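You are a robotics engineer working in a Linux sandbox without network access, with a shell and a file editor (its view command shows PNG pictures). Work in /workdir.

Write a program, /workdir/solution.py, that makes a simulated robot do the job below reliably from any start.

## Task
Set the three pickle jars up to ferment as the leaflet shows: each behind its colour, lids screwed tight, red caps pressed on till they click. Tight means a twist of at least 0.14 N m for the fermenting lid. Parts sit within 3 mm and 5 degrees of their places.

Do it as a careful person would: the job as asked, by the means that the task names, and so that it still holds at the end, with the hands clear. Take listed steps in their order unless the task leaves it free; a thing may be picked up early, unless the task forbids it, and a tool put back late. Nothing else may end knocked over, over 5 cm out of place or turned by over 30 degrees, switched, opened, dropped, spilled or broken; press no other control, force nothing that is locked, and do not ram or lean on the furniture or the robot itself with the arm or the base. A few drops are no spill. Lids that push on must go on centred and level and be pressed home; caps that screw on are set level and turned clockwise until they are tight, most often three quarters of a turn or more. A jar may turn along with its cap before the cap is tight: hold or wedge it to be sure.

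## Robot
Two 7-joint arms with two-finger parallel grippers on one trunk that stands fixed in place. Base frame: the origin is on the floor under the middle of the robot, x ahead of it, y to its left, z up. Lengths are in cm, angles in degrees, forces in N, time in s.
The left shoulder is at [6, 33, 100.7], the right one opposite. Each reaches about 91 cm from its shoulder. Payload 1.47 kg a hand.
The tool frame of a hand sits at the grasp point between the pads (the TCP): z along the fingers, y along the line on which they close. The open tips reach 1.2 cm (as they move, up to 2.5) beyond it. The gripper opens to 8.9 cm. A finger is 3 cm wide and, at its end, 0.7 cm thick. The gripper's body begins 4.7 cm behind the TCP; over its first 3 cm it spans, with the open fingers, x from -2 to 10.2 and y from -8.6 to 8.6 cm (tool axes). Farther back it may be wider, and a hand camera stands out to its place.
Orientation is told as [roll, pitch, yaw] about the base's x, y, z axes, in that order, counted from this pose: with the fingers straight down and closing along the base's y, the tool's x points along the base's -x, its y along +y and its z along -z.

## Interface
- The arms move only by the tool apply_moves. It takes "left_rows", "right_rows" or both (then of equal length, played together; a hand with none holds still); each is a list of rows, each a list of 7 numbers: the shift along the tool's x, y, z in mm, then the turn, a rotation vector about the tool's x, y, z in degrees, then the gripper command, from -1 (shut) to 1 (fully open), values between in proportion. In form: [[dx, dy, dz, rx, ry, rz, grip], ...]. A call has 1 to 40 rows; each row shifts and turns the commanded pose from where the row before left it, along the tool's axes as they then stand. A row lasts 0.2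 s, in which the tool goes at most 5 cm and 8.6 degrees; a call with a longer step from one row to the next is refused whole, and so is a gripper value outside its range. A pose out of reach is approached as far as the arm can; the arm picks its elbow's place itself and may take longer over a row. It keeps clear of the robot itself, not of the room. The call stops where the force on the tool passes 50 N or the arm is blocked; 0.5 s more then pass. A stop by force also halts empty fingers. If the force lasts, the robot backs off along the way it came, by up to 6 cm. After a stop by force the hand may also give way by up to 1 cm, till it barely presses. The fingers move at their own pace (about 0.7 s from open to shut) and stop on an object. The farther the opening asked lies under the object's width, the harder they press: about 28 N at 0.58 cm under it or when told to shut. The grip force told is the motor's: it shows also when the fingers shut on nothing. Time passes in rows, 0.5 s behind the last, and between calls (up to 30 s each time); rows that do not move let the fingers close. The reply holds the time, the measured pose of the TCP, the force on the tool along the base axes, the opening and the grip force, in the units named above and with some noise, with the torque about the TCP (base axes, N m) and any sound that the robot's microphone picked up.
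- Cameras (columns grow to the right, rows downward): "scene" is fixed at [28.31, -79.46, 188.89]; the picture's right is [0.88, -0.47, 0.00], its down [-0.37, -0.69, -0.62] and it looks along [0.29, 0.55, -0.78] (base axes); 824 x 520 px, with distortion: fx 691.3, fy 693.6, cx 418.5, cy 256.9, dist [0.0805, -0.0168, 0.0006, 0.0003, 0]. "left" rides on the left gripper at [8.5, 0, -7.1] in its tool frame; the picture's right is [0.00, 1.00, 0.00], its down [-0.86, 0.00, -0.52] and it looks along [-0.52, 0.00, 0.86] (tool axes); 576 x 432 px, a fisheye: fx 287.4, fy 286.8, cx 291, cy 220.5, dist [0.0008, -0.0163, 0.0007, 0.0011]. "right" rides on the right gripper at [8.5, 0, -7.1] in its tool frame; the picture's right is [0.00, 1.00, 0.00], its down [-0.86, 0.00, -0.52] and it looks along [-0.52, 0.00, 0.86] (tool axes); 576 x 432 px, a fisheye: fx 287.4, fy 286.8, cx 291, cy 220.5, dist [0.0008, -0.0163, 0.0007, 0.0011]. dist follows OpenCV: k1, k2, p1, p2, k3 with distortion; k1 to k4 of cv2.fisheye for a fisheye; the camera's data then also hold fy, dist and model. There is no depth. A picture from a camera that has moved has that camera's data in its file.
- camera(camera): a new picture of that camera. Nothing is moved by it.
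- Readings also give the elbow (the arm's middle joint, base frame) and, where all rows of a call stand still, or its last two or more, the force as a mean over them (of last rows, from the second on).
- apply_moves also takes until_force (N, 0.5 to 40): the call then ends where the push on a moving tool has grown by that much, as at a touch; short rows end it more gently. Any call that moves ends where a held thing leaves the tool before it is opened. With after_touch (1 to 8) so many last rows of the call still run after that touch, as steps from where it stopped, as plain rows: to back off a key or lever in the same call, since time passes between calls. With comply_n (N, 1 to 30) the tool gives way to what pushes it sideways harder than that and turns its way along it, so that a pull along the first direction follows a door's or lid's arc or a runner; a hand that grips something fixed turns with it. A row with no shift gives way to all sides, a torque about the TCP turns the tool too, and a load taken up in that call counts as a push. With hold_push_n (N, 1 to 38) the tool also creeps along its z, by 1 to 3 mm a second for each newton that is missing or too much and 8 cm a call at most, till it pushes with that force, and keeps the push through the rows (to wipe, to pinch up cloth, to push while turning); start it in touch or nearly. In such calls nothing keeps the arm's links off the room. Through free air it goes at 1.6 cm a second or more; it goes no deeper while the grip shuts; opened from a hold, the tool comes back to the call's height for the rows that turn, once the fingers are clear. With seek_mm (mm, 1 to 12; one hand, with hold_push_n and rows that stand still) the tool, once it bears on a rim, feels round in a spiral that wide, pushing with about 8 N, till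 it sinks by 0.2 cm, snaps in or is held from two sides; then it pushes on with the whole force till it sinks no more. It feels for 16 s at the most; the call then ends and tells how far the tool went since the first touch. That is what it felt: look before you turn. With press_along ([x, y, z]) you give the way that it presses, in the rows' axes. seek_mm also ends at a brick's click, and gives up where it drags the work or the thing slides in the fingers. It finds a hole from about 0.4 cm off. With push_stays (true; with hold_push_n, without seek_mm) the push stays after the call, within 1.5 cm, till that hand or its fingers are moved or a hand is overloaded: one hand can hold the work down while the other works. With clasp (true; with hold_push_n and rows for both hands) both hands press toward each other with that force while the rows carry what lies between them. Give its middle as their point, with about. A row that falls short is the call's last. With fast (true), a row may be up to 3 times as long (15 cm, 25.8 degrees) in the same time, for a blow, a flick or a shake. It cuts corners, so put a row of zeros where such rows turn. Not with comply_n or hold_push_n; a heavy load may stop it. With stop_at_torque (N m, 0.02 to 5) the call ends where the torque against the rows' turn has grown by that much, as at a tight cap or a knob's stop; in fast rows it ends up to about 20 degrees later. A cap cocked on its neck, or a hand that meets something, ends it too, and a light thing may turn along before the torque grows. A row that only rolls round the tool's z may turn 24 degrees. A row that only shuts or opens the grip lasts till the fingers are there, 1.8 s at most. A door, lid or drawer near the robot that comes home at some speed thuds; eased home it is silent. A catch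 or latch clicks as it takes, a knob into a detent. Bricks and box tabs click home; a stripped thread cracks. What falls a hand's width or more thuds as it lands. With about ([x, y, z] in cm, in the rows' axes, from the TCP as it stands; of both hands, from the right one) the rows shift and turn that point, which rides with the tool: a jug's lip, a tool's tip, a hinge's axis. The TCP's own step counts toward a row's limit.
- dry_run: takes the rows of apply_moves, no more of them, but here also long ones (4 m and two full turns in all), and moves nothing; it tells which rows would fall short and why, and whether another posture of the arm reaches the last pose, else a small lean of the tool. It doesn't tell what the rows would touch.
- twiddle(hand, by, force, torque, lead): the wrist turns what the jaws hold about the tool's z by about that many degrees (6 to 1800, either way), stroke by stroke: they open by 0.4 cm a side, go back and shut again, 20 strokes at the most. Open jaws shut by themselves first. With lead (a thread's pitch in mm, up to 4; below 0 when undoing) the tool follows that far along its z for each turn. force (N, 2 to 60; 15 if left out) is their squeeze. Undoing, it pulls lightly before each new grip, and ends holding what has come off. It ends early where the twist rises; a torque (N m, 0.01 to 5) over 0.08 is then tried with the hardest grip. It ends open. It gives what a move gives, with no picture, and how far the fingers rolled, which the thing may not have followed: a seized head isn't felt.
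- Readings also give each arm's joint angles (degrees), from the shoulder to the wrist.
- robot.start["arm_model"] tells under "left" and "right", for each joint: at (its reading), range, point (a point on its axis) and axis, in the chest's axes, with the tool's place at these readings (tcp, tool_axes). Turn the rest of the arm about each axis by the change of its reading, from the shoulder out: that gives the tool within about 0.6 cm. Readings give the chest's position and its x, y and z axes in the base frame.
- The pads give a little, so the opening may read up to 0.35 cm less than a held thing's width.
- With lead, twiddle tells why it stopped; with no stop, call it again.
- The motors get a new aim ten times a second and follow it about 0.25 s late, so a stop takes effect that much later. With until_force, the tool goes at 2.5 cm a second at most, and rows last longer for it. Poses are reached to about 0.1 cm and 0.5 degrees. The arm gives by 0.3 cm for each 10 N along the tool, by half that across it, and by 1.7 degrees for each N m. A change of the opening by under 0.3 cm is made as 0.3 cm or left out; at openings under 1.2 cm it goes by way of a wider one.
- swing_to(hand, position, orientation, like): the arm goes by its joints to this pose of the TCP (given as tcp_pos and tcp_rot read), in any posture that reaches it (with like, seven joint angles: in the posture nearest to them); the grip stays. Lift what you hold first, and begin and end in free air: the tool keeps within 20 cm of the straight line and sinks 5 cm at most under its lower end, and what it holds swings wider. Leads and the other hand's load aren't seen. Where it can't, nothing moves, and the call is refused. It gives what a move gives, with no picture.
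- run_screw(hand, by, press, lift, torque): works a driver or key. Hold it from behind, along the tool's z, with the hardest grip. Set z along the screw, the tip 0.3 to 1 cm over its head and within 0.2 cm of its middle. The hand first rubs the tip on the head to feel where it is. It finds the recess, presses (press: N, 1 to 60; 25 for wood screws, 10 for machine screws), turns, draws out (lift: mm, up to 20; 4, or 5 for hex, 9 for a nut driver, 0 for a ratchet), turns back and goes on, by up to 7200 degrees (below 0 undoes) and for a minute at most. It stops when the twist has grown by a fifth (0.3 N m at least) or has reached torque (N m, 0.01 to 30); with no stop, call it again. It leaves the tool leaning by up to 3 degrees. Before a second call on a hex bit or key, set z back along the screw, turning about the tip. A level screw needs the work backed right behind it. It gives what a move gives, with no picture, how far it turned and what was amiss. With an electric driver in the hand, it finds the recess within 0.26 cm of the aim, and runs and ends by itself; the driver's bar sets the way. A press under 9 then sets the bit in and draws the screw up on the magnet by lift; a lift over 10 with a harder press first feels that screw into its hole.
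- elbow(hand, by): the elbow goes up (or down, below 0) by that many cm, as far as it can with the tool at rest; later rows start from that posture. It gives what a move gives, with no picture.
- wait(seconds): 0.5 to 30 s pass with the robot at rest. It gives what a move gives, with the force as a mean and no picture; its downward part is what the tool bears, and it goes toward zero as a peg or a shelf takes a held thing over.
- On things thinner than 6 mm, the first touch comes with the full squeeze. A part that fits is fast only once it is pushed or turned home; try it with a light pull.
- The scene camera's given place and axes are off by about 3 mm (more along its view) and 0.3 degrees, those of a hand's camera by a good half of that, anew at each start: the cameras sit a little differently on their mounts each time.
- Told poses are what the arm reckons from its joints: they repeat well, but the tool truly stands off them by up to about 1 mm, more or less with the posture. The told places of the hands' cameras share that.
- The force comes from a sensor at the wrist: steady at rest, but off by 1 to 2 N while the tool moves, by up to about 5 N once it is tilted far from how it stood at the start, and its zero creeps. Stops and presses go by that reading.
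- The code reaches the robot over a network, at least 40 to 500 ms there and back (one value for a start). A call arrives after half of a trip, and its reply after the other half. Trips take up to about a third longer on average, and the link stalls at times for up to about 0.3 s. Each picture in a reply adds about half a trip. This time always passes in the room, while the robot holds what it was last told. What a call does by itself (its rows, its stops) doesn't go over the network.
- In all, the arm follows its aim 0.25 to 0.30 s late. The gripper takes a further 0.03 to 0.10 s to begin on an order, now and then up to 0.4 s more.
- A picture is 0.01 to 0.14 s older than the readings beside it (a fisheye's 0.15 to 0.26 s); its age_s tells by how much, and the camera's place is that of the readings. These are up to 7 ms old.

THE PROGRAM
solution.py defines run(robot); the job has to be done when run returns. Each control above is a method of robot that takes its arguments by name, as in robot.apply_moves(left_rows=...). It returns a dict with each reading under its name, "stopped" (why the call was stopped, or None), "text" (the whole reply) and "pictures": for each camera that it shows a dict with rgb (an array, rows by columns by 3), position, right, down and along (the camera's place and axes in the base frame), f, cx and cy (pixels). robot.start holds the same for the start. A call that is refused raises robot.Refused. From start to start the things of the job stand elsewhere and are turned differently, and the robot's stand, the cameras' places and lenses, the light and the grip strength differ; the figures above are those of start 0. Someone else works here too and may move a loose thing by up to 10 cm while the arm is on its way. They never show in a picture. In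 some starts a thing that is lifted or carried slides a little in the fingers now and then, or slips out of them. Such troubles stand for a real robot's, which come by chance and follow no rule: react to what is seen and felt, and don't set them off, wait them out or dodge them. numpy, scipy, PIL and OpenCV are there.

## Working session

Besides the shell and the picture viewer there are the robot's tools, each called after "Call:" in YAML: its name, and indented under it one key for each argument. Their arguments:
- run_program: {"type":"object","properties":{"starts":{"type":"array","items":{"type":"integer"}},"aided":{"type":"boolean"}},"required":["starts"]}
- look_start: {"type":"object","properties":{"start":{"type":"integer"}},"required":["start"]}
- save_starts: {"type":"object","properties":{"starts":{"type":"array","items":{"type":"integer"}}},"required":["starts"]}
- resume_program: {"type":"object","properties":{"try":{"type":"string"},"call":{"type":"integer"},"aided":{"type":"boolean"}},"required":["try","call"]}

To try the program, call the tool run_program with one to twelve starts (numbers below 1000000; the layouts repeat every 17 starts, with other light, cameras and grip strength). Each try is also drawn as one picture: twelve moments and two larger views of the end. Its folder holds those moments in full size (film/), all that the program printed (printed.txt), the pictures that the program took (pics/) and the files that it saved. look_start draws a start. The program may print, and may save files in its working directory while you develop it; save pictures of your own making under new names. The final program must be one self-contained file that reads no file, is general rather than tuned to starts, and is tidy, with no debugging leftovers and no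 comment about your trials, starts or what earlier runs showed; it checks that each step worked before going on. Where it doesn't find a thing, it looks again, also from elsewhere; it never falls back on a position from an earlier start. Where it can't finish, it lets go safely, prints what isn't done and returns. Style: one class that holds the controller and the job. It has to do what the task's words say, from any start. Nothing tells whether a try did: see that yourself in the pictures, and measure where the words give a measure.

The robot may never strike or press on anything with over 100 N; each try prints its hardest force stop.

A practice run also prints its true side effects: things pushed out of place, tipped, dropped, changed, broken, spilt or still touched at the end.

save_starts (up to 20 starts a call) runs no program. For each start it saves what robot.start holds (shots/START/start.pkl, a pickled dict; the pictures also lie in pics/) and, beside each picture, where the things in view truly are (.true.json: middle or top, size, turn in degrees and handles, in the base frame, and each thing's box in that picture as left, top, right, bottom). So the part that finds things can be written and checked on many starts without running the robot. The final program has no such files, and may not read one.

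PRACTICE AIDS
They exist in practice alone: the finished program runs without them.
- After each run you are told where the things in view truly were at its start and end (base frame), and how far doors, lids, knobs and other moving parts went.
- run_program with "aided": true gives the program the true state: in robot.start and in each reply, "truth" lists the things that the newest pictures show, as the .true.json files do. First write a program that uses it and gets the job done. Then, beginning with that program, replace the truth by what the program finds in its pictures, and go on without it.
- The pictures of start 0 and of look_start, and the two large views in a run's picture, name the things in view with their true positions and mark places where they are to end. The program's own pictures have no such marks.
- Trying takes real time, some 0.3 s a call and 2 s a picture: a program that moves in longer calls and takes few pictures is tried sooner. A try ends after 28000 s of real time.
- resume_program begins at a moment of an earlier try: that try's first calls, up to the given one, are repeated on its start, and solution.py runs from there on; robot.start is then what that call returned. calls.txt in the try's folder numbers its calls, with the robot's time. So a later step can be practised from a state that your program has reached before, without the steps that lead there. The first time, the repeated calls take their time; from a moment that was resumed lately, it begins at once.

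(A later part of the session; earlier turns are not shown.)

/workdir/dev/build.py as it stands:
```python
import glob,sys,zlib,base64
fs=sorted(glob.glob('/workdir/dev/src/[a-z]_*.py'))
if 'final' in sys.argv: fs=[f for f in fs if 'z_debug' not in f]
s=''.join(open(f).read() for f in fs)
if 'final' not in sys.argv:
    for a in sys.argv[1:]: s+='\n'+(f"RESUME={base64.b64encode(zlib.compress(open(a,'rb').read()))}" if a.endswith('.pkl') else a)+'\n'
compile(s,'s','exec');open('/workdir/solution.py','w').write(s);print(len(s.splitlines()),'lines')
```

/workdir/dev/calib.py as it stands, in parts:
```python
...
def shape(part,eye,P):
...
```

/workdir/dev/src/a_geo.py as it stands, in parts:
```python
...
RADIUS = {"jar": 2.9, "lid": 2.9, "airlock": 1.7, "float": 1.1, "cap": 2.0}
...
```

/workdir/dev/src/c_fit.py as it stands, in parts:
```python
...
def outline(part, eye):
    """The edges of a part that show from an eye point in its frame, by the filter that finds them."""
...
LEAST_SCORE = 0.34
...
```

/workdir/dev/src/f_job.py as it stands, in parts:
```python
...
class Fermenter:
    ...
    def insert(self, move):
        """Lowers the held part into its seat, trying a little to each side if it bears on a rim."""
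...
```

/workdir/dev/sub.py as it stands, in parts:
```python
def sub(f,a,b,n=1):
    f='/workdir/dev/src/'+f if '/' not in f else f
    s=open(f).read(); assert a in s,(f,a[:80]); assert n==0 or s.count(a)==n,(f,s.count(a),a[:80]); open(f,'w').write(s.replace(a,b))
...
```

```bash
cd /workdir && cat dev/src/c_fit.py
```

```text
# ---------------------------------------------------------------- outlines and pose fitting

def circle(radius, z, count=40):
    """Edge samples, each a point, a direction along the edge and a direction out of the shape."""
    a = np.linspace(0, 2 * np.pi, count, endpoint=False)
    outward = np.stack([np.cos(a), np.sin(a), 0 * a], 1)
    return np.stack([radius * outward + z * Z, np.cross(Z, outward), outward], 1)


def rectangle(centre, half_x, half_y, corner=0.2, step=0.5):
    sides = []
    for out, along, depth, half in ((X, Y, half_x, half_y - corner), (Y, X, half_y, half_x - corner)):
        for sign in (1, -1):
            mid = np.array(centre) + sign * depth * out
            sides.append(line_edge(mid - half * along, mid + half * along, sign * out, int(2 * half / step) + 1))
    return np.vstack(sides)


def inverted(edges):
    return edges * [[1], [1], [-1]]


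def facing(edges, eye):
    return np.sum((eye - edges[:, 0]) * edges[:, 2], 1) > 0


def thin_line(edges, eye):
    """Both flanks of a line that is about a pixel wide."""
    across = 0.0028 * np.cross(edges[:, 1], eye - edges[:, 0])
    return np.vstack([np.stack([edges[:, 0] + s * across, edges[:, 1], s * unit(across)], 1) for s in (1, -1)])


def cylinder_sides(eye, r0, z0, r1, z1, count):
    distance = np.hypot(*eye[:2])
    radius = r0 + (r1 - r0) * (eye[2] - z0) / (z1 - z0)
    if distance < 1.05 * abs(radius) + 0.12 * abs(eye[2] - z0):
        return np.zeros((0, 3, 3))
    outs = [turn((heading(eye) + s * np.degrees(np.arccos(radius / distance))) * Z)[:, 0] for s in (1, -1)]
    return np.vstack([line_edge(r0 * out + z0 * Z, r1 * out + z1 * Z, out, count) for out in outs])


def cylinder(eye, radius, z0, z1, count=40):
    """The silhouette of a solid cylinder."""
    edges = [cylinder_sides(eye, radius, z0, radius, z1, int(count * (z1 - z0) / (8 * radius)) + 1)]
    for z, seen in ((z0, eye[2] < z0), (z1, eye[2] > z1)):
        rim = circle(radius, z, count)
        rim = rim[facing(rim, eye) != seen]
        rim[:, 2, 2] = 1 if z == z1 else -1
        edges.append(rim)
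    return np.vstack(edges)


def outline(part, eye):
    """The edges of a part that show from an eye point in its frame, by the filter that finds them."""
    if part.kind == "cap":
        return {"red": cylinder(eye, 1.94, -0.05, 1.39, 56)}
    if part.kind == "float":
        return {"green": circle(1.05, 3.55) if hasattr(part, "stacked") else cylinder(eye, 1.03, -0.08, 3.5)}
    if part.kind == "lid":
        rim = circle(2.84, 1.57, 64)
        return {"pale": np.vstack([rim[~facing(rim, eye)], inverted(cylinder(eye, 1.1, 1.66, 2.58, 28))])}
    if part.kind == "airlock":
        rim, floor, mark = circle(1.69, 9.38, 48), circle(1.68, 3.93, 32), circle(1.71, 6.51, 72)
        if eye[2] - 9.4 > 0.6 * np.hypot(*eye[:2]):
            edges = [rim, inverted(circle(1.51, 9.4, 24)), floor[facing(floor, eye * [0.5, 0.5, 1])]]
        else:
            edges = [rim[facing(rim, eye) != (eye[2] > 9.4)] + [0 * Z, 0 * Z, Z],
                     cylinder_sides(eye, 0.6, 3.15, 1.6, 3.75, 4)]
        edges.append(cylinder_sides(eye, 1.67, 3.9, 1.68, 9.3, 20))
        if eye[2] < 1.6 * np.hypot(*eye[:2]):
            edges.append(cylinder_sides(eye, 0.45, 0.1, 0.45, 1.6, 8))
        return {"glassy": np.vstack(edges), "dark line": thin_line(mark[facing(mark, 0.7 * eye)], eye)}
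    if part.kind == "jar":
        corners = circle(1.07, 7.1, 20)
        corners = corners[np.abs(corners[:, 0, :2]).min(1) > 0.1]
        corners[:, 0, :2] += 1.55 * np.sign(corners[:, 0, :2])
        top = np.vstack([rectangle(7.1 * Z, 2.62, 2.62, 1.07, 0.3), corners])
        edges = [top[~facing(top, eye)]]
        for corner in box_points((-1.57, 1.57), (-1.57, 1.57), (0, 0))[::2]:
            sides = cylinder_sides(eye - corner, 1.07, 1.0, 1.07, 7.0, 10) + [corner, 0 * Z, 0 * Z]
            edges.append(sides[np.all(sides[:, 2, :2] * corner[:2] > 0, 1)])
        return {part.colour: np.vstack(edges)}
    if part.kind == "stand":
        places = POCKET_PITCH * np.arange(-1, 2)
        edges = {colour: rectangle((x, -3.68, 3.43), 3.24, 1.14) for colour, x in zip(COLOURS, places)}
        pockets = [rectangle((x, POCKET_BACK, 3.4), 3.03, 3.03) for x in places]
        return {**edges, "light": inverted(np.vstack(pockets))}
    if part.kind == "leaflet":
        sides = [line_edge((s * 21, 0, 0), (s * 21, 1.5, 2.6), s * X, 6) for s in (1, -1)]
        return {"pale": np.vstack([line_edge(-21 * X, 21 * X, -Y, 60), *sides])}
    if part.kind == "mat":
        top, foot = (rectangle(z * Z, 13.0, 12.0, step=1.0) for z in (1, 0))
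        return {"warm": inverted(np.vstack([top[~facing(top, eye)], foot[facing(foot, eye)]]))}
    holes = [inverted(circle(0.5, 2.1, 10)) + [x * X, 0 * Z, 0 * Z] for x in (-7.5, 0, 7.5)]
    return {"light": np.vstack([rectangle(2.1 * Z, 11.0, 1.85, step=0.8), *holes])}


def match_edges(part, view, reach):
    """For each visible outline point: where it is, its normal, the edge's offset and its quality."""
    found = []
    for name, edges in outline(part, (view.pos - part.p) @ part.R).items():
        edges = edges @ part.R.T
        edges = edges[visible(view, part.p + edges[:, 0])] if len(edges) else edges
        if len(edges):
            points = part.p + edges[:, 0]
            pixels, normals = edge_normals(view, points, edges[:, 1], edges[:, 2])
            pixels += BLOOM * normals
            found.append((points, normals, *find_edges(filtered(view, name), pixels, normals, reach)))
    return [np.concatenate(column) for column in zip(*found)]


def near_views(part, views, most=4):
    """The nearest views that show the part."""
    near = [view for view in views if visible(view, part.p + HEIGHT[part.kind] * part.R[:, 2:].T)[0]]
    return sorted(near, key=lambda view: np.linalg.norm(view.pos - part.p))[:most]


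def fit_pose(part, views, shift, twist, axes=np.eye(3), reaches=(6, 4, 3, 2, 2)):
    """Moves a part's outline onto the edges; shift and twist tell its doubt along the given axes."""
    doubt = np.r_[shift, twist, 0.7] + 1e-4
    prior, change, start = np.diag(doubt ** -2.0), np.zeros(7), part
    for reach in reaches:
        A, b = prior.copy(), -prior @ change
        for view in views:
            found = match_edges(part, view, reach)
            if found:
                points, normals, offset, quality = found
                slope = pixel_gradient(view, points, normals)
                J = np.c_[slope @ axes, np.radians(np.cross(points - middle(part), slope)) @ axes,
                          np.ones(len(points))]
                offset = offset - change[6]
                weighted = J.T * quality ** 2 / (1 + (2.5 * offset / reach) ** 2)
                A, b = A + weighted @ J, b + weighted @ offset
        change += np.linalg.solve(A, b)
        R = turn(axes @ change[3:6]) @ start.R
        part = moved(start, middle(start) + axes @ change[:3] - R[:, 2] * HEIGHT[part.kind] / 2, R)
    part.score = agreement(part, views)
    return part


def agreement(part, views):
    """The share of a part's visible outline that lies on clean edges."""
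    found = [match_edges(part, view, 2) for view in views]
    marks = [quality * np.exp(-(offset / 2) ** 2) for _, _, offset, quality in filter(None, found)]
    return sum(m.sum() for m in marks) / (sum(map(len, marks)) + 4)


# ---------------------------------------------------------------- searching the table

CELL = 0.2
CORNER = np.array([44.0, -54.0])
GRID = (300, 610)


def plane_points(z, window=np.s_[:, :]):
    cells = np.moveaxis(np.indices(GRID, np.float32), 0, -1)[window]
    return np.dstack([CORNER + CELL * cells, np.full(cells.shape[:2], z)])


def plane_average(views, z, measure):
    """The mean over the views of something measured on their pictures laid onto a level plane."""
    total, weights = 0.0, np.full((*GRID, 1), 0.02, np.float32)
    for view in views:
        i, j = ((view.pos[:2] - CORNER) / CELL).astype(int)
        window = np.s_[max(i - 130, 0):i + 130, max(j - 130, 0):j + 130]
        points = plane_points(z, window)
        pixels = project(view, points)
        weight = ((sample(view.clear, pixels) > 0.99) * unit(view.pos - points)[..., 2] ** 4)[..., None]
        value = measure(view, pixels)
        total = total + np.zeros((*GRID, value.shape[2]), np.float32)
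        total[window] += weight * value
        weights[window] += weight
    return total / weights


def plane_edges(views, z, name):
    """The direction in which a filter falls off, long where the views agree on an edge in the plane."""
    def falls(view, pixels):
        image = cv2.GaussianBlur(sample(filtered(view, name), pixels), (0, 0), 0.7)
        slope = np.dstack(np.gradient(image))
        return -slope / (np.linalg.norm(slope, axis=2, keepdims=True) + 1.5)
    return plane_average(views, z, falls)


# For each way that a kind can rest: the height of its telling edges, and the turns to try.
STANDING = {"cap": (1.2, [0]), "float": (3.4, [0]), "lid": (1.7, [0]), "airlock": (9.4, [0]),
            "jar": (7.0, range(0, 90, 10)), "stand": (3.4, range(-135, -44, 3)),
            "rack": (2.1, range(-135, -44, 3)), "mat": (1.0, range(0, 180, 3)),
            "leaflet": (0.0, np.arange(-135, -44, 1.5))}
LYING = {"float": (1.1, range(0, 180, 15)), "airlock": (1.7, range(0, 360, 8))}


def candidates(blank_part, views, ground, lying, count):
    """The poses on a level ground at which a part's outline from above best meets the edges."""
    height, yaws = (LYING if lying else STANDING)[blank_part.kind]
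    tipped = turn(90 * Y) if lying else np.eye(3)
    centre = HEIGHT[blank_part.kind] / 2 * Z
    shape = outline(blank_part, centre + 300 * tipped[2])
    fields = {name: plane_edges(views, ground + height, name) for name in shape}
    size = int(max(np.linalg.norm(((edges[:, 0] - centre) @ tipped.T)[:, :2], axis=1).max()
                   for edges in shape.values()) / CELL) + 2
    best, best_yaw = np.zeros(GRID, np.float32), np.zeros(GRID)
    for yaw in yaws:
        R, score = turn(yaw * Z) @ tipped, 0
        for name, edges in shape.items():
            outward = unit((edges[:, 2] @ R.T)[:, :2])
            cells = np.round((((edges[:, 0] - centre) @ R.T)[:, :2] + 0.08 * outward) / CELL).astype(int) + size
            kernel = np.zeros((2 * size + 1, 2 * size + 1, 2), np.float32)
            np.add.at(kernel, tuple(cells.T), outward / sum(map(len, shape.values())))
            score = score + sum(cv2.filter2D(fields[name][..., k], -1, kernel[..., k]) for k in (0, 1))
        best_yaw[score > best] = yaw
        best = np.maximum(best, score)
    poses = []
    while len(poses) < count and best.max() > 0.1:
        i, j = np.unravel_index(best.argmax(), GRID)
        R = turn(best_yaw[i, j] * Z) @ tipped
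        mid = np.r_[CORNER + CELL * np.array([i, j]), ground + (height if lying else centre[2])]
        poses.append(moved(blank_part, mid - R @ centre, R))
        cv2.circle(best, (int(j), int(i)), 12, 0, -1)
    return poses


def fit_resting(part, views, rise=0.5):
    """Refines the pose of a part that rests on something; rise is the doubt about its height."""
    if is_lying(part):
        return fit_pose(part, views, (3, 3, rise), (0, rise, 20), turn(heading(part.R[:, 2]) * Z))
    if part.kind == "cap" and len(views) > 2:
        tipped = fit_pose(part, views, (3, 3, rise), (15, 15, 0))
        if angle_between(tipped.R[:, 2], Z) > 10:
            return tipped
    return fit_pose(part, views, (3, 3, rise), (0, 0, 0 if part.kind in ROUND else 20))


# Middle and half width of the hue, and the range of the saturation, of each kind of surface.
TINT = {"cap": (3, 13, 0.5, 1), "float": (48, 17, 0.35, 1), "lid": (0, 180, 0, 0.33),
        "airlock": (0, 180, 0, 0.33), "leaflet": (0, 180, 0, 0.42),
        "purple": (320, 35, 0.1, 1), "orange": (24, 14, 0.2, 1), "green": (85, 38, 0.1, 1)}
LEAST_SCORE = 0.34
LABEL_CONTRAST = 1.9


def right_colour(part, views):
    name = part.colour or part.kind
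    if name not in TINT:
        return True
    if part.kind == "leaflet":
        spots = np.linspace((-19, 0.6, 1.0), (19, 0.6, 1.0), 20)
    elif part.kind == "airlock" or is_lying(part):
        spots = circle(0.5 * RADIUS[part.kind], 0.53 * HEIGHT[part.kind], 12)[:, 0]
    else:
        spots = circle(0.7 * RADIUS[part.kind], STANDING[part.kind][0], 12)[:, 0]
    points = part.p + spots @ part.R.T
    rgb = np.median(np.vstack([sample(view.rgb, project(view, points)) for view in views[:3]]), 0)
    hue, saturation, _ = cv2.cvtColor(rgb[None, None], cv2.COLOR_RGB2HSV)[0, 0]
    mid, spread, low, high = TINT[name]
    return abs(wrap(hue - mid)) <= spread and low <= saturation <= high


def spine(part):
    """Points along the thick stretch of a part's axis."""
    shares = (0.55, 0.7, 0.85) if part.kind == "airlock" else (0.25, 0.5, 0.75)
    return part.p + HEIGHT[part.kind] * np.outer(shares, part.R[:, 2])


def overlaps(part, other):
    """Whether a part would take the place of another thing, seen from above."""
    x, y, _ = (middle(part) - other.p) @ other.R
    if other.kind == "leaflet":
        return abs(x) < 22 and y > -0.5
    if other.kind == "mat":
        return part.kind == "mat" and np.hypot(x, y) < 23
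    if part.kind not in RADIUS:
        return False
    if other.kind in ("stand", "rack"):
        return abs(x) < 12 and abs(y) < (5 if other.kind == "stand" else 1) and part.p[2] < other.p[2] + 1.8
    gap = np.linalg.norm(spine(part)[:, None, :2] - spine(other)[:, :2], axis=2).min()
    return gap < 0.75 * (RADIUS[part.kind] + RADIUS[other.kind])


def search(kind, colour, count, views, grounds, known):
    """Finds up to count parts of a kind that rest on one of the grounds, beside the known things."""
    trials, found = [], []
    for lying in (False, True)[:1 + (kind in LYING)]:
        for ground in grounds:
            for part in candidates(Record(kind=kind, colour=colour), views, ground, lying, 2 * count + 6):
                near = near_views(part, views)
                if near and not any(overlaps(part, other) for other in known) and right_colour(part, near):
                    trials.append(fit_resting(part, near))
    for part in sorted(trials, key=lambda part: -part.score):
        clear = part.score > LEAST_SCORE * (1 if kind in RADIUS else 0.65)
        if clear and len(found) < count and not any(overlaps(part, other) for other in known + found):
            found.append(part)
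    return found


def label_contrast(jar, views, jars):
    """How much paler the label's band is than the rest of a jar's -y side, in the best view of it."""
    bands = [jar.p + box_points((-1.2, 1.2), (-2.9, -2.9), zs, 0.25) @ jar.R.T
             for zs in ((4.0, 5.4), (6.4, 6.8), (2.6, 3.0))]
    contrasts = []
    for view in views:
        ray = view.pos - bands[0].mean(0)
        line = bands[0].mean(0) + np.outer(np.linspace(0, 2.5, 8), ray / ray[2])
        hidden = any(np.abs((line - other.p) @ other.R)[:, :2].max(1).min() < 2.8 for other in jars)
        if unit(ray) @ jar.R[:, 1] < -0.22 and not hidden and visible(view, np.vstack(bands)).all():
            label, above, below = (sample(view.rgb, project(view, band)).min(1).mean() + 4 for band in bands)
            contrasts.append(label / np.sqrt(above * below))
    return max(contrasts, default=LABEL_CONTRAST)


def face_label(jar, views, jars):
    """The jar with its frame turned so that its label lies on the -y side, like the stand's colours."""
    turns = [moved(jar, jar.p, jar.R @ turn(angle * Z)) for angle in (0, 90, 180, 270)]
    contrasts = [label_contrast(turned, views, jars) for turned in turns]
    return changed(turns[np.argmax(contrasts)], sure=max(contrasts) > 1.2 * LABEL_CONTRAST)


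def end_shade(part, views, top):
    """How bright one end of a lying float is beside its side, or None if no view shows that end."""
    end, outward = part.p + top * HEIGHT["float"] * part.R[:, 2], (2 * top - 1) * part.R[:, 2]
    points = np.array([end + 0.1 * Z, middle(part) + RADIUS["float"] * Z])
    shades = [np.divide(*sample(view.rgb, project(view, points))[:, 1] + 1) for view in views
              if 0.4 < unit(view.pos - end) @ outward < 0.85 and visible(view, points).all()]
    return np.median(shades) if shades else None


def open_end_down(part, views):
    """A lying float with its foot at the darker end, which is the open one."""
    foot, top = (end_shade(part, views, top) or 0.4 for top in (False, True))
    if foot > top:
        part = moved(part, part.p + HEIGHT["float"] * part.R[:, 2], turn(180 * Z) @ part.R)
    part.sure = min(foot, top) < 0.1
    return part


def cloth_heaps(views, table):
    """The cells of the table that heaps of yellow cloth cover."""
    def yellow(view, pixels):
        return np.float32(sample(filtered(view, "green"), pixels) > 0.13 * sample(view.rgb, pixels)[..., 1])[..., None]

    share = cv2.blur(plane_average(views, table + 2, yellow), (9, 9))
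    return cv2.morphologyEx(np.uint8(share > 0.4), cv2.MORPH_OPEN, disc(4.5)) > 0


def disc(radius):
    return cv2.getStructuringElement(cv2.MORPH_ELLIPSE, (2 * int(round(radius / CELL)) + 1,) * 2)


def fit_widely(part, views):
    """Fits an upright part whose height is known and whose place may be a little off."""
    best = fit_resting(part, views, rise=0.05)
    for offset in circle(0.7, 0.0, 6)[:, 0]:
        if best.score < 0.5:
            trial = fit_resting(moved(part, part.p + offset, part.R), views, rise=0.05)
            best = max(best, trial, key=lambda seen: seen.score)
    return best


def fit_held(held, views, lead):
    """The pose in the tool frame of a held part; another pose must beat the given one by a lead."""
    up = views[-1].R[2]
    axes = np.array([np.cross(Y, up), Y, up]).T
    views = [changed(view, pos=(view.pos - view.p) @ view.R, axes=view.axes @ view.R, p=0 * Z, R=np.eye(3))
             for view in views]

    def fit(slide, pitch, shift, twist):
        pads = (finger_reach(views[-1].width) - 1.5) * Z
        start = moved(held, pads + turn(pitch * Y) @ (held.p - pads) - slide * up, turn(pitch * Y) @ held.R)
        return fit_pose(start, views, shift, (0, twist, 0), axes, (5, 3, 2, 2))

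    steady = best = fit_pose(held, views, (0.04, 0.04, 0.15), (0, 0, 0), views[-1].axes.T, (5, 3, 2, 2))
    slid = [fit(slide, 0, (0.03, 0.04, 0.5), 0) for slide in (0, 0.5, 1.0)]
    turned = [fit(slide, pitch, (0.1, 0.04, 0.5), 4) for slide, pitch in product((0, 0.7), (0, -6, 6, -14, 14))]
    for trials, least in ((slid, lead / 3), (turned, lead)):
        rival = max(trials, key=lambda seen: seen.score)
        if rival.score > best.score + least:
            best = rival
    return held if best is steady else moved(best, best.p * [1, 0, 1] + held.p * Y, best.R)
```

```bash
cd /workdir && cat dev/src/d_plan.py dev/src/e_next.py
```

```text
# ---------------------------------------------------------------- room for the hand

SHOULDER = {"left": np.array([6.0, 33.0, 100.7]), "right": np.array([6.0, -33.0, 100.7])}
LONGEST_STRETCH, WIDEST_TWIST = 63.8, 150.0
JAW_ROOM = 0.9
MARGINS = (0.2, 0.6, 1.2, 2.0)
SLABS = {"stand": (12.5, 5.5), "rack": (11.0, 1.85), "mat": (13.0, 12.0)}


def solids(part):
    """Convex pieces of a thing as points in the base frame."""
    def drum(radius, z0, z1):
        return np.vstack([circle(radius, z, 16)[:, 0] for z in (z0, (z0 + z1) / 2, z1)])

    if part.kind in SLABS:
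        x, y = SLABS[part.kind]
        pieces = [box_points((-x, x), (-y, y), (0, HEIGHT[part.kind]))]
    elif part.kind == "jar":
        corners = box_points((-2.1, 2.1), (-2.1, 2.1), (0, 0))[::2]
        pieces = [np.vstack([drum(0.8, 0, 8.3) + corner for corner in corners]), drum(2.6, 8.3, 10)]
    elif part.kind == "lid":
        pieces = [drum(2.9, 0, 1.7), drum(1.0, 1.7, 2.7)]
    elif part.kind == "airlock":
        pieces = [drum(0.7, 0, 3.1), drum(1.7 if is_lying(part) else 1.9, 3.1, 9.4)]
    else:
        pieces = [drum(RADIUS[part.kind], 0, HEIGHT[part.kind])]
    return [part.p + piece @ part.R.T for piece in pieces]


def height_maps(floor, things):
    """How high things stand over each cell, widened by each of the margins."""
    heights = floor.copy()
    for thing in things:
        if thing.kind == "leaflet":
            x, y, _ = np.moveaxis((plane_points(0) - thing.p) @ thing.R, -1, 0)
            slope = thing.p[2] + np.minimum(1.0 + 1.9 * y, 28)
            heights = np.float32(np.where((np.abs(x) < 22) & (y > -0.3), np.maximum(slope, heights), heights))
            continue
        for piece in solids(thing):
            hull = cv2.convexHull(np.round((piece[:, 1::-1] - CORNER[::-1]) / CELL).astype(np.int32))
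            heights = np.maximum(heights, cv2.fillConvexPoly(np.zeros_like(heights), hull, piece[:, 2].max()))
    return np.stack([cv2.dilate(heights, disc(margin)) for margin in MARGINS], -1)


def depths(maps, points):
    """For each margin, how far the points would have to rise to be clear."""
    cells = np.clip(((points[:, :2] - CORNER) / CELL + 0.5).astype(int), 0, np.array(GRID) - 1)
    return (maps[cells[:, 0], cells[:, 1]] - points[:, 2:]).max(0)


@lru_cache(maxsize=None)
def hand_points(*widths):
    """Points on the fingers at these openings, and a little outside the hand, camera and wrist."""
    boxes = [((-2.5, 3.5), (-5.4, 5.4), (-10, -4.3), 1.5), ((-4.2, 4.2), (-4.9, 4.9), (-21, -8), 2),
             ((-6, -4), (-2, 2), (-12, -7.7), 2), ((4, 11.3), (-2.3, 2.3), (-13, -6), 2),
             ((-6, 6), (-6, 6), (-32, -20), 2.4)]
    return np.vstack([box_points(*box) for box in boxes] + [p for w in widths for p in finger_pieces(w, 0.9)])


def wrist_frame(hand, p, z):
    """The tool axes at which the last joint is at its middle, and the place of the wrist."""
    flange = p - 24.7 * z
    outward = unit((flange - SHOULDER[hand]) * [1, 1, 0]) + 0.5 * Z
    x = unit(outward - (outward @ z) * z)
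    return np.array([x, np.cross(z, x), z]).T, flange - 7.6 * x


def posture(hand, p, R):
    """How far the arm is stretched, and how far its last joint is twisted."""
    frame, wrist = wrist_frame(hand, p, R[:, 2])
    return np.linalg.norm(wrist - SHOULDER[hand]), heading(R[:, 0] @ frame)


def pose_cost(hand, p, R, width, maps, rise=5.0, room=JAW_ROOM):
    """The price of gripping or letting go at a pose; infinite where the hand cannot be."""
    stretch, twist = posture(hand, p, R)
    if stretch > LONGEST_STRETCH or abs(twist) > WIDEST_TWIST:
        return np.inf
    stretch = max(stretch, posture(hand, p + rise * Z, R)[0])
    if stretch > LONGEST_STRETCH:
        return np.inf
    points = p + hand_points(width, width + room) @ R.T
    if R[2, 2] > -0.7:
        points = np.vstack([points, wrist_frame(hand, p, R[:, 2])[1] + box_points((-6, 6), (-6, 6), (-6, -6), 2.4)])
    blocked = depths(maps, points) > -0.1
    if blocked[0]:
        return np.inf
    return blocked @ [0, 6, 2, 0.7] + 0.3 * max(stretch - 60, 0) ** 2 + (twist / 70) ** 2


# ---------------------------------------------------------------- grasps

# The height on a part down to which the pads reach, and the leans of the hand from its axis, best first.
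PAD_DOWN_TO = {"jar": 5.4, "lid": 0.3, "airlock": 5.5, "float": 2.1, "cap": 0.28}
UPRIGHT_LEANS = {"jar": (0, 8, 16, 24, 32, 42), "lid": (0, 8, 16, 24, 32, 40), "cap": (0, 8, 16, 24, 32, 40),
                 "airlock": (8, 68, 16, 0, 76, 28, 58, 42), "float": (12, 0, 24, 34, 44)}
LYING_LEANS = {"airlock": (72, 82, 62, 92, 102, 114, 126, 136), "float": (90, 82, 98, 74, 106, 116, 126)}


def hold(part, lean, spin, higher=0.0, flip=0):
    """The part's pose in the tool frame when the hand leans from its axis and is spun round it."""
    R = aim(spin, lean).T
    axis, forward = R[:, 2], np.cross(R[:, 2], Y)
    radius = RADIUS[part.kind]

    def pad_extent(direction):
        return 1.25 * abs(direction[0]) + 1.65 * abs(direction[2]) + 0.25 * np.abs(direction).max()

    foot = (finger_reach(2 * radius) - 1.9) * Z - (pad_extent(axis) + PAD_DOWN_TO[part.kind] + higher) * axis
    if is_lying(part):
        past_axis = radius - 0.3 - (radius + 1.2) * abs(np.sin(np.radians(spin)))
        foot = foot + max(pad_extent(forward) - past_axis, 0) * forward
    return moved(part, turn(flip * Z) @ foot, turn(flip * Z) @ R)


def tool_pose(held, p, R):
    """Where the tool is when the part that it holds is at a pose."""
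    return p - R @ held.R.T @ held.p, R @ held.R.T


def grasp_pose(grasp):
    p, R = tool_pose(grasp.held, grasp.part.p, grasp.part.R)
    return p, turn(grasp.skew * Z) @ R


def grasps(part, maps, skew=0):
    """Every way for either hand to take a part, cheapest first; fingers set askew turn it as they shut."""
    long, room = part.kind == "airlock", JAW_ROOM + 0.11 * abs(skew)
    if is_lying(part):
        leans = LYING_LEANS[part.kind]
        ways = product(leans, (0, -8, 8, -16, 16) if long else (0, -7, 7), (0, -1.6, 1.6) if long else (0,), (0, 180))
    else:
        leans = UPRIGHT_LEANS[part.kind]
        ways = product(leans, range(0, 360, 90 if part.kind == "jar" else 15), (0, 1.6) if long else (0,), (0,))
    cheapest = {}
    for lean, spin, higher, flip in ways:
        grasp = Record(part=part, lean=lean, held=hold(part, lean, spin, higher, flip), skew=skew, room=room)
        p, R = grasp_pose(grasp)
        awkward = 0.2 * leans.index(lean) ** 2 + 12 * abs(R[2, 1]) + 0.5 * abs(higher) + flip / 180
        for hand in SHOULDER:
            cost = awkward + pose_cost(hand, p, R, 2 * RADIUS[part.kind], maps, room=room)
            key = hand, lean, flip, spin * (part.kind == "jar")
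            if cost < (cheapest[key].cost if key in cheapest else np.inf):
                cheapest[key] = changed(grasp, hand=hand, cost=cost)
    return sorted(cheapest.values(), key=lambda grasp: grasp.cost)


def best_move(options, p, attitudes, maps):
    """The cheapest pair of a grasp and an attitude in which to set the part down at p, or None."""
    best = None
    for grasp in options:
        if best and grasp.cost >= best.cost:
            break
        for R in attitudes:
            tool = tool_pose(grasp.held, p, R)
            if tool[1][2, 2] < 0.3 and tool[1][2, 0] > -0.6:
                cost = grasp.cost + pose_cost(grasp.hand, *tool, 2 * RADIUS[grasp.part.kind], maps)
                if cost < (best.cost if best else np.inf):
                    best = Record(grasp=grasp, p=p, R=R, cost=cost)
    return best


def spun(step):
    return [turn(angle * Z) for angle in range(0, 360, step)]


def route(hand, start, end, cloud, maps, level, room):
    """Poses from one to another that keep some points of the tool frame over everything, but low."""
    (p0, R0), (p1, R1) = start, end
    twists = posture(hand, p0, R0)[1], posture(hand, p1, R1)[1]
    turning = max(abs(twists[1] - twists[0]), angle_between(R0[:, 2], R1[:, 2]))
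    distance, best = np.linalg.norm((p1 - p0)[:2]), None
    for bow in (0, 5, -5, 10, -10) if distance > 6 else (0,):
        shares = np.linspace(0, 1, 2 + int(max(np.hypot(distance, 3 * bow) / 1.2, turning / 4)))
        poses = []
        for s in shares:
            p = p0 + s * (p1 - p0) + bow * np.sin(np.pi * s) * unit(np.cross(Z, p1 - p0))
            frame = wrist_frame(hand, p, unit((1 - s) * R0[:, 2] + s * R1[:, 2]))[0]
            R = frame @ turn((twists[0] + s * (twists[1] - twists[0])) * Z)
            poses.append((p + max(depths(maps, p + cloud @ R.T)[level] + room, 0) * Z, R))
        heights = roof(shares, np.array([p[2] for p, _ in poses]))
        poses = [(np.r_[p[:2], z], R) for (p, R), z in zip(poses, heights)]
        excess = max(posture(hand, *pose)[0] for pose in poses) - LONGEST_STRETCH
        cost = heights.max() + 0.3 * abs(bow) + 20 * max(excess, 0)
        if best is None or cost < best[0]:
            best = cost, poses
    return best[1] + [end]


def roof(x, y):
    """The lowest arch over some points."""
    corners = [0]
    while corners[-1] < len(x) - 1:
        i = corners[-1]
        corners.append(i + 1 + int(np.argmax((y[i + 1:] - y[i]) / (x[i + 1:] - x[i]))))
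    return np.interp(x, x[corners], y[corners])


# ---------------------------------------------------------------- choosing the next move

ORDER = ("jar", "lid", "airlock", "float", "cap")
# Heights of a part's foot over the stand's: at its first touch, when it is let go, and in the end.
TOUCH = {"jar": 3.4, "lid": 11.0, "airlock": 12.3, "float": 19.9, "cap": 19.9}
RELEASE = {"jar": 1.0, "lid": 10.0, "airlock": 10.5, "float": 18.1, "cap": 18.7}
SEAT = {"jar": 1.0, "lid": 9.6, "airlock": 10.5, "float": 15.0, "cap": 18.7}


def seat(scene, colour, kind, heights=SEAT):
    """A part in its place over the pocket behind a colour."""
    local = [POCKET_PITCH * (COLOURS.index(colour) - 1), POCKET_BACK, heights[kind]]
    return Record(kind=kind, colour=colour if kind == "jar" else None, stacked=True,
                  p=scene.stand.p + scene.stand.R @ local, R=scene.stand.R)


def bearer(scene, colour):
    """The thing that takes the next part at a colour."""
    count = scene.built[colour]
    return seat(scene, colour, ORDER[min(count, 3) - 1]) if count else scene.stand


def obstacles(scene, loose=None, built=None):
    """Height maps of the scene with these loose parts, and so many parts stacked at each colour."""
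    stacks = [seat(scene, colour, kind) for colour, count in (built or scene.built).items() for kind in ORDER[:count]]
    return height_maps(scene.floor, scene.fixed + [scene.stand] + stacks + (scene.loose if loose is None else loose))


def others(scene, *parts):
    return [other for other in scene.loose if all(other is not part for part in parts)]


def obstacles_at_its_turn(scene, part):
    rank = ORDER.index(part.kind)
    later = [other for other in scene.loose if ORDER.index(other.kind) > rank]
    return obstacles(scene, later, dict.fromkeys(COLOURS, rank + 1))


def open_colours(scene, part):
    return [colour for colour in COLOURS
            if scene.built[colour] <= ORDER.index(part.kind) and part.colour in (None, colour)]


def seat_maps(scene, part, colour):
    """What is in the hand's way at a seat; the stack under the part itself is not."""
    rank = ORDER.index(part.kind)
    built = {c: 0 if c == colour else max(scene.built[c], rank) for c in COLOURS}
    return obstacles(scene, [other for other in others(scene, part) if ORDER.index(other.kind) >= rank], built)


def move_to_seat(scene, options, colour, maps):
    if not options:
        return None
    goal = seat(scene, colour, options[0].part.kind, RELEASE)
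    move = best_move(options, goal.p, [goal.R] if goal.kind == "jar" else spun(15), maps)
    if move:
        move.colour = colour
    return move


def free_spots(scene, part, maps):
    """Level, empty places on the table or a mat, the handiest first."""
    room = 3.0 if part.kind in ("jar", "airlock") else 2.0
    top = cv2.dilate(maps[..., -1], disc(room))
    level = (top - cv2.erode(maps[..., 0], disc(room + 1)) < 0.1) & (top < scene.table + 1.5)
    things = np.array([thing.p for thing in scene.fixed + [scene.stand] if thing.kind != "leaflet"])
    low, high = things[:, :2].min(0) - [11, 10], things[:, :2].max(0) + [0, 10]
    spots = [np.r_[point[:2], z] for point, z, flat in
             zip(*(array[::10, ::10].reshape(-1, *array.shape[2:]) for array in (plane_points(0), top, level)))
             if flat and np.all(point[:2] > low) and np.all(point[:2] < high)]
    handy = np.array([60.0, (part.p[1] + scene.stand.p[1]) / 2])
    spread = []
    for spot in sorted(spots, key=lambda spot: np.linalg.norm(spot[:2] - handy)):
        if all(np.linalg.norm(spot - other) > 5 for other in spread):
            spread.append(spot)
    return spread


def move_aside(scene, part, grip=None):
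    """A move to a free place, best one from which the part can be taken straight to its seat, or None."""
    now, later = obstacles(scene, others(scene, part)), obstacles_at_its_turn(scene, part)
    options = [grip] if grip else grasps(part, now)
    if not options and is_lying(part):
        options = grasps(part, now, 35) or grasps(part, now, -35)
    seats = {colour: seat_maps(scene, part, colour) for colour in open_colours(scene, part)}
    rests = [(0 * Z, [R]) for R in spun(15)] if part.kind == "jar" else [(0 * Z, spun(15))]
    if part.kind in LYING:
        tipped = [R @ turn(90 * Y) for R in spun(30)]
        rests += [(RADIUS[part.kind] * Z - HEIGHT[part.kind] / 2 * R[:, 2], [R]) for R in tipped]
    moves = []
    for spot in free_spots(scene, part, now) if options else ():
        for offset, attitudes in rests:
            move = best_move(options, spot + offset, attitudes, now)
            if move:
                resting = moved(part, move.p, move.R)
                again = grasps(resting, later)
                onward = [move_to_seat(scene, again, colour, maps) for colour, maps in seats.items()]
                if grip or any(onward):
                    wobbly = part.kind == "airlock" and not is_lying(resting)
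                    move.cost += np.mean([step.cost if step else 15 for step in onward]) + 8 * wobbly
                    move.colour = None
                    moves.append(move)
        if len(moves) >= 8:
            break
    return min(moves, key=lambda move: move.cost, default=None)


def lowest_cost(options):
    return options[0].cost if options else np.inf


def make_way(scene, part):
    """A move that takes a part, or else a neighbour that hems it in, to a better place."""
    move = move_aside(scene, part)
    neighbours = [o for o in others(scene, part) if np.linalg.norm(middle(o) - middle(part)) < 14]
    groups = [[o] for o in neighbours] + [list(pair) for pair in permutations(neighbours, 2)]
    for group in groups:
        if not move and grasps(part, obstacles(scene, others(scene, part, *group))):
            move = move_aside(scene, group[0])
    return move


def next_move(scene, kind):
    """The next move toward seating the parts of a kind, or None if there is none."""
    for part in scene.loose:
        if part.kind != kind and not hasattr(part, "settled"):
            part.settled = True
            late = lowest_cost(grasps(part, obstacles_at_its_turn(scene, part)))
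            now = lowest_cost(grasps(part, obstacles(scene, others(scene, part)))) if late > 6 else late
            move = make_way(scene, part) if late == np.inf or late > now + 5 else None
            if move and move.cost + 2 < late:
                del part.settled
                return move
    parts = [part for part in scene.loose if part.kind == kind and open_colours(scene, part)]
    colours = [colour for colour in COLOURS if scene.built[colour] == ORDER.index(kind)]
    table = []
    for part in parts:
        options = grasps(part, obstacles(scene, others(scene, part)))
        table.append({colour: move_to_seat(scene, options, colour, seat_maps(scene, part, colour))
                      for colour in open_colours(scene, part)})
    table += [{}] * (len(colours) - len(table))
    plans = ([row.get(colour) for row, colour in zip(rows, colours)] for rows in permutations(table))
    plan = min(plans, key=lambda moves: sum(move.cost if move else 100 for move in moves))
    if any(plan):
        return min(filter(None, plan), key=lambda move: 2 * move.grasp.cost - move.cost
                   - 0.05 * np.linalg.norm(move.p - SHOULDER[move.grasp.hand]))
    return next(filter(None, (make_way(scene, part) for part in parts)), None)


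def best_stroke(scene, colour, ready):
    """The hand, its lean and the longest run of clockwise spins for screwing a lid."""
    lid, strokes = seat(scene, colour, "lid"), []
    maps = seat_maps(scene, lid, colour)
    for hand, lean in product(SHOULDER, (0, 10, 20, 30)):
        held = hold(lid, lean, 0)
        runs = [[]]
        for spin in heading(lid.p - SHOULDER[hand]) + np.arange(120, -121, -10):
            cost = pose_cost(hand, *tool_pose(held, lid.p, turn(spin * Z)), 2 * RADIUS["lid"], maps, rise=4.0)
            runs = runs[:-1] + [runs[-1] + [spin]] if cost < 8 else runs + [[]]
        spins = max(runs, key=len)
        if len(spins) > 2:
            strokes.append(Record(hand=hand, held=held, spins=spins,
                                  cost=lean / 8 + 36 / (len(spins) - 1) - (hand in ready)))
    if not strokes:
        raise RuntimeError("no hand can turn the lid")
    return min(strokes, key=lambda stroke: stroke.cost)


def best_press(scene, colour):
    """The hand, the place of its lowest finger edge from the TCP, and its axes for pressing a cap."""
    cap, presses = seat(scene, colour, "cap"), []
    maps = seat_maps(scene, cap, colour)
    for hand, lean, aside in product(SHOULDER, (8, 16, 24, 32, 40), (0, -25, 25)):
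        R = aim(heading(cap.p - SHOULDER[hand]) + aside, lean)
        tip = R @ [-1.15, 0, finger_reach(0) - 0.35] - 0.35 * Z
        cost = pose_cost(hand, cap.p + HEIGHT["cap"] * Z - tip, R, 0.0, maps, rise=3.0)
        presses.append((cost + (lean / 18) ** 2, hand, tip, R))
    return min(presses, key=lambda press: press[0])[1:]


def read_stack(scene, colour, views):
    """How many parts are stacked at a colour; it takes clearer signs to raise the count than to keep it."""
    for count in range(len(ORDER), 0, -1):
        top = seat(scene, colour, ORDER[count - 1])
        scores = [fit_resting(top, [view], rise=0.2).score for view in near_views(top, views, 5)]
        if max(scores, default=0) > (0.28 if count <= scene.built[colour] else 0.55):
            return count
    return 0


def read_scene(views, built):
    """All that the views show: the fixtures, how far each stack has got, and the loose parts."""
    stands = search("stand", None, 1, views, [TABLE_HEIGHT], [])
    if not stands:
        return None
    table = stands[0].p[2]
    fixed = search("leaflet", None, 1, views, [table + 0.5], [])
    fixed += [moved(mat, np.r_[mat.p[:2], table], mat.R) for mat in search("mat", None, 2, views, [table], fixed)]
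    fixed += search("rack", None, 1, views, [table + 1], fixed)
    scene = Record(table=table, floor=np.float32(table + 8 * cloth_heaps(views, table)), stand=stands[0],
                   fixed=fixed, loose=[], built=dict(built))
    for colour in COLOURS:
        scene.built[colour] = read_stack(scene, colour, views)
        jar = face_label(seat(scene, colour, "jar"), views, [seat(scene, other, "jar") for other in COLOURS])
        if scene.built[colour] == 1 and jar.sure and jar.R[:, 0] @ scene.stand.R[:, 0] < 0.5:
            scene.built[colour] = 0
            scene.loose.append(jar)
        elif scene.built[colour] == 0:
            scene.loose += search("jar", colour, 1, views, [table, table + 1], stands + fixed + scene.loose)
    scene.loose = [face_label(jar, views, scene.loose) for jar in scene.loose]
    for kind in ("lid", "cap", "float", "airlock"):
        count = sum(count <= ORDER.index(kind) for count in scene.built.values())
        if count:
            rest = [without(view, scene.loose) for view in views] if kind == "airlock" else views
            found = search(kind, None, count, rest, [table, table + 1], stands + fixed + scene.loose)
            scene.loose += [open_end_down(part, views) if kind == "float" and is_lying(part) else part
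                            for part in found]
    return scene
```

```bash
cd /workdir && export OMP_NUM_THREADS=1 OPENBLAS_NUM_THREADS=1 && python3 dev/build.py TRIES=4 STATES=1 && cat dev/t2.py && (time python3 dev/t2.py 014) 2>&1 | tail -30
```

```text
1639 lines
# whole read_scene on surveys: misses, errors, margins
import sys,json; sys.path.insert(0,'dev')
import lib
from looks import *
from multiprocessing import Pool
cv2.setNumThreads(1)
def survey_of(run):
    if run.startswith('009'): return load(run)
    view,L=looks(run);line=[l for l in open(f'runs/{run}/log.txt') if l.startswith('SCENE')][0]
    V=[view(n) for n in eval(line[6:line.index(']')+1])]
    if os.path.exists(f'runs/{run}/truth0.pkl'): return V,pickle.load(open(f'runs/{run}/truth0.pkl','rb'))
    return V,json.load(open(glob.glob(f"shots/{int(run.split('start')[1])%17}/pics/*scene*.true.json")[0]))['things']
def one(run):
    V,T=survey_of(run);sc=read_scene(V,dict.fromkeys(COLOURS,0));o=f'{run} n{len(sc.loose)}+{len(sc.fixed)}'
    old=lib.LEAST_SCORE;lib.LEAST_SCORE=0.05
    for k in ORDER:
        P=[p for p in sc.loose if p.kind==k];o+=f' {k[0]} {min([p.score for p in P],default=0):.2f}'
        if k!='jar':
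            rest=[without(v,[p for p in sc.loose if p.kind!=k]) for v in V] if k=='airlock' else V
            f=search(k,None,3,rest,[74,75],[sc.stand]+sc.fixed+sc.loose);o+=f'/{f[0].score if f else 0:.2f}'
    lib.LEAST_SCORE=old
    for p in sc.loose+[sc.stand]:
        e=vs_truth(p,T)[1]
        if np.linalg.norm(e)>0.3: o+=f' ERR {p.kind}{middle(p)}{e}'
    return o
if __name__=='__main__':
    runs=[os.path.basename(r) for a in sys.argv[1:] for r in sorted(glob.glob('runs/'+a+'*'))]
    for o in Pool(2).imap(one,runs): print(o)
    found = search(kind, None, count, rest, [table, table + 1], stands + fixed + scene.loose)
  File "/workdir/dev/src/c_fit.py", line 286, in search
    for part in candidates(Record(kind=kind, colour=colour), views, ground, lying, 2 * count + 6):
                ~~~~~~~~~~^^^^^^^^^^^^^^^^^^^^^^^^^^^^^^^^^^^^^^^^^^^^^^^^^^^^^^^^^^^^^^^^^^^^^^^
  File "/workdir/dev/src/c_fit.py", line 201, in candidates
    size = int(max(np.linalg.norm(((edges[:, 0] - centre) @ tipped.T)[:, :2], axis=1).max()
               ~~~^^^^^^^^^^^^^^^^^^^^^^^^^^^^^^^^^^^^^^^^^^^^^^^^^^^^^^^^^^^^^^^^^^^^^^^^^
                   for edges in shape.values()) / CELL) + 2
                   ^^^^^^^^^^^^^^^^^^^^^^^^^^^^
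  File "/workdir/dev/src/c_fit.py", line 201, in <genexpr>
    size = int(max(np.linalg.norm(((edges[:, 0] - centre) @ tipped.T)[:, :2], axis=1).max()
                   ~~~~~~~~~~~~~~~~~~~~~~~~~~~~~~~~~~~~~~~~~~~~~~~~~~~~~~~~~~~~~~~~~~~~~~^^
    return umr_maximum(a, axis, None, out, keepdims, initial, where)
ValueError: zero-size array to reduction operation maximum which has no identity
"""

The above exception was the direct cause of the following exception:

Traceback (most recent call last):
  File "/workdir/dev/t2.py", line 28, in <module>
    for o in Pool(2).imap(one,runs): print(o)
             ~~~~~~~~~~~~^^^^^^^^^^
ValueError: zero-size array to reduction operation maximum which has no identity

real	0m20.108s
user	0m38.115s
sys	0m1.011s
```

```bash
cd /workdir && export OMP_NUM_THREADS=1 OPENBLAS_NUM_THREADS=1 && cat dev/sub.py && python3 - <<'E'
import sys; sys.path.insert(0,'dev')
from sub import *
sub('c_fit.py','''    shape = outline(blank_part, centre + 300 * tipped[2])
''','''    shape = outline(blank_part, centre + 300 * tipped[2])
    shape.pop("dark line", None)
''')
E
python3 dev/build.py TRIES=4 STATES=1; (time python3 dev/t2.py 009 014) 2>&1 | tail -40
```

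```text
def sub(f,a,b,n=1):
    f='/workdir/dev/src/'+f if '/' not in f else f
    s=open(f).read(); assert a in s,(f,a[:80]); assert n==0 or s.count(a)==n,(f,s.count(a),a[:80]); open(f,'w').write(s.replace(a,b))
def between(f,a,b,new):
    f='/workdir/dev/src/'+f
    s=open(f).read(); i=s.index(a); j=s.index(b,i+1) if b else len(s); open(f,'w').write(s[:i]+new+s[j:])
1640 lines
009_start0 n15+4 j 0.61 l 0.85/0.11 a 0.48/0.17 f 0.65/0.23 c 0.80/0.00
009_start1 n15+4 j 0.55 l 0.89/0.00 a 0.46/0.20 f 0.60/0.25 c 0.74/0.00
009_start10 n15+4 j 0.62 l 0.86/0.00 a 0.39/0.18 f 0.72/0.27 c 0.76/0.00
009_start11 n15+4 j 0.54 l 0.88/0.00 a 0.43/0.05 f 0.74/0.28 c 0.77/0.00
009_start2 n15+4 j 0.61 l 0.84/0.00 a 0.43/0.17 f 0.73/0.26 c 0.76/0.00
009_start3 n15+4 j 0.54 l 0.86/0.00 a 0.49/0.13 f 0.63/0.23 c 0.71/0.00
009_start4 n15+4 j 0.47 l 0.83/0.00 a 0.49/0.15 f 0.45/0.21 c 0.73/0.00
009_start5 n15+4 j 0.53 l 0.86/0.18 a 0.41/0.15 f 0.47/0.25 c 0.72/0.00
009_start6 n15+4 j 0.58 l 0.88/0.00 a 0.46/0.15 f 0.69/0.25 c 0.76/0.00
009_start7 n15+4 j 0.50 l 0.85/0.31 a 0.48/0.19 f 0.69/0.32 c 0.72/0.00
009_start8 n15+4 j 0.65 l 0.88/0.00 a 0.56/0.16 f 0.65/0.27 c 0.76/0.00
009_start9 n15+4 j 0.53 l 0.86/0.00 a 0.42/0.19 f 0.66/0.25 c 0.69/0.00
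014_start0 n15+4 j 0.52 l 0.85/0.10 a 0.47/0.16 f 0.66/0.24 c 0.79/0.00
014_start1 n15+4 j 0.54 l 0.88/0.00 a 0.45/0.18 f 0.62/0.25 c 0.77/0.00
014_start11 n15+4 j 0.49 l 0.88/0.00 a 0.40/0.09 f 0.70/0.30 c 0.75/0.00
014_start14 n15+4 j 0.47 l 0.91/0.11 a 0.44/0.13 f 0.62/0.27 c 0.56/0.00
014_start15 n15+4 j 0.64 l 0.90/0.11 a 0.38/0.12 f 0.64/0.29 c 0.70/0.00
014_start2 n15+4 j 0.61 l 0.84/0.00 a 0.45/0.08 f 0.71/0.25 c 0.77/0.00
014_start3 n15+4 j 0.54 l 0.86/0.00 a 0.48/0.13 f 0.63/0.23 c 0.74/0.00
014_start5 n15+4 j 0.52 l 0.85/0.18 a 0.40/0.16 f 0.62/0.27 c 0.74/0.00
014_start6 n15+4 j 0.58 l 0.88/0.00 a 0.43/0.17 f 0.70/0.26 c 0.77/0.00
014_start7 n15+4 j 0.51 l 0.86/0.11 a 0.47/0.13 f 0.70/0.37 c 0.73/0.00
014_start8 n15+4 j 0.64 l 0.88/0.00 a 0.55/0.17 f 0.66/0.28 c 0.77/0.00
014_start9 n15+4 j 0.48 l 0.86/0.00 a 0.41/0.20 f 0.65/0.24 c 0.72/0.00

real	5m50.844s
user	11m20.372s
sys	0m2.460s
```

```bash
cd /workdir && python3 - <<'E'
import sys; sys.path.insert(0,'dev')
from sub import *
sub('c_fit.py','''        clear = part.score > LEAST_SCORE * (1 if kind in RADIUS else 0.65)
''','''        clear = part.score > LEAST_FIND.get(kind, 0.22)
''')
sub('c_fit.py','''LEAST_SCORE = 0.34
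''','''LEAST_SCORE = 0.34
LEAST_FIND = {"jar": 0.34, "lid": 0.45, "airlock": 0.28, "float": 0.39, "cap": 0.34}
''')
E
python3 dev/build.py TRIES=4 STATES=1
```

```text
1641 lines
```

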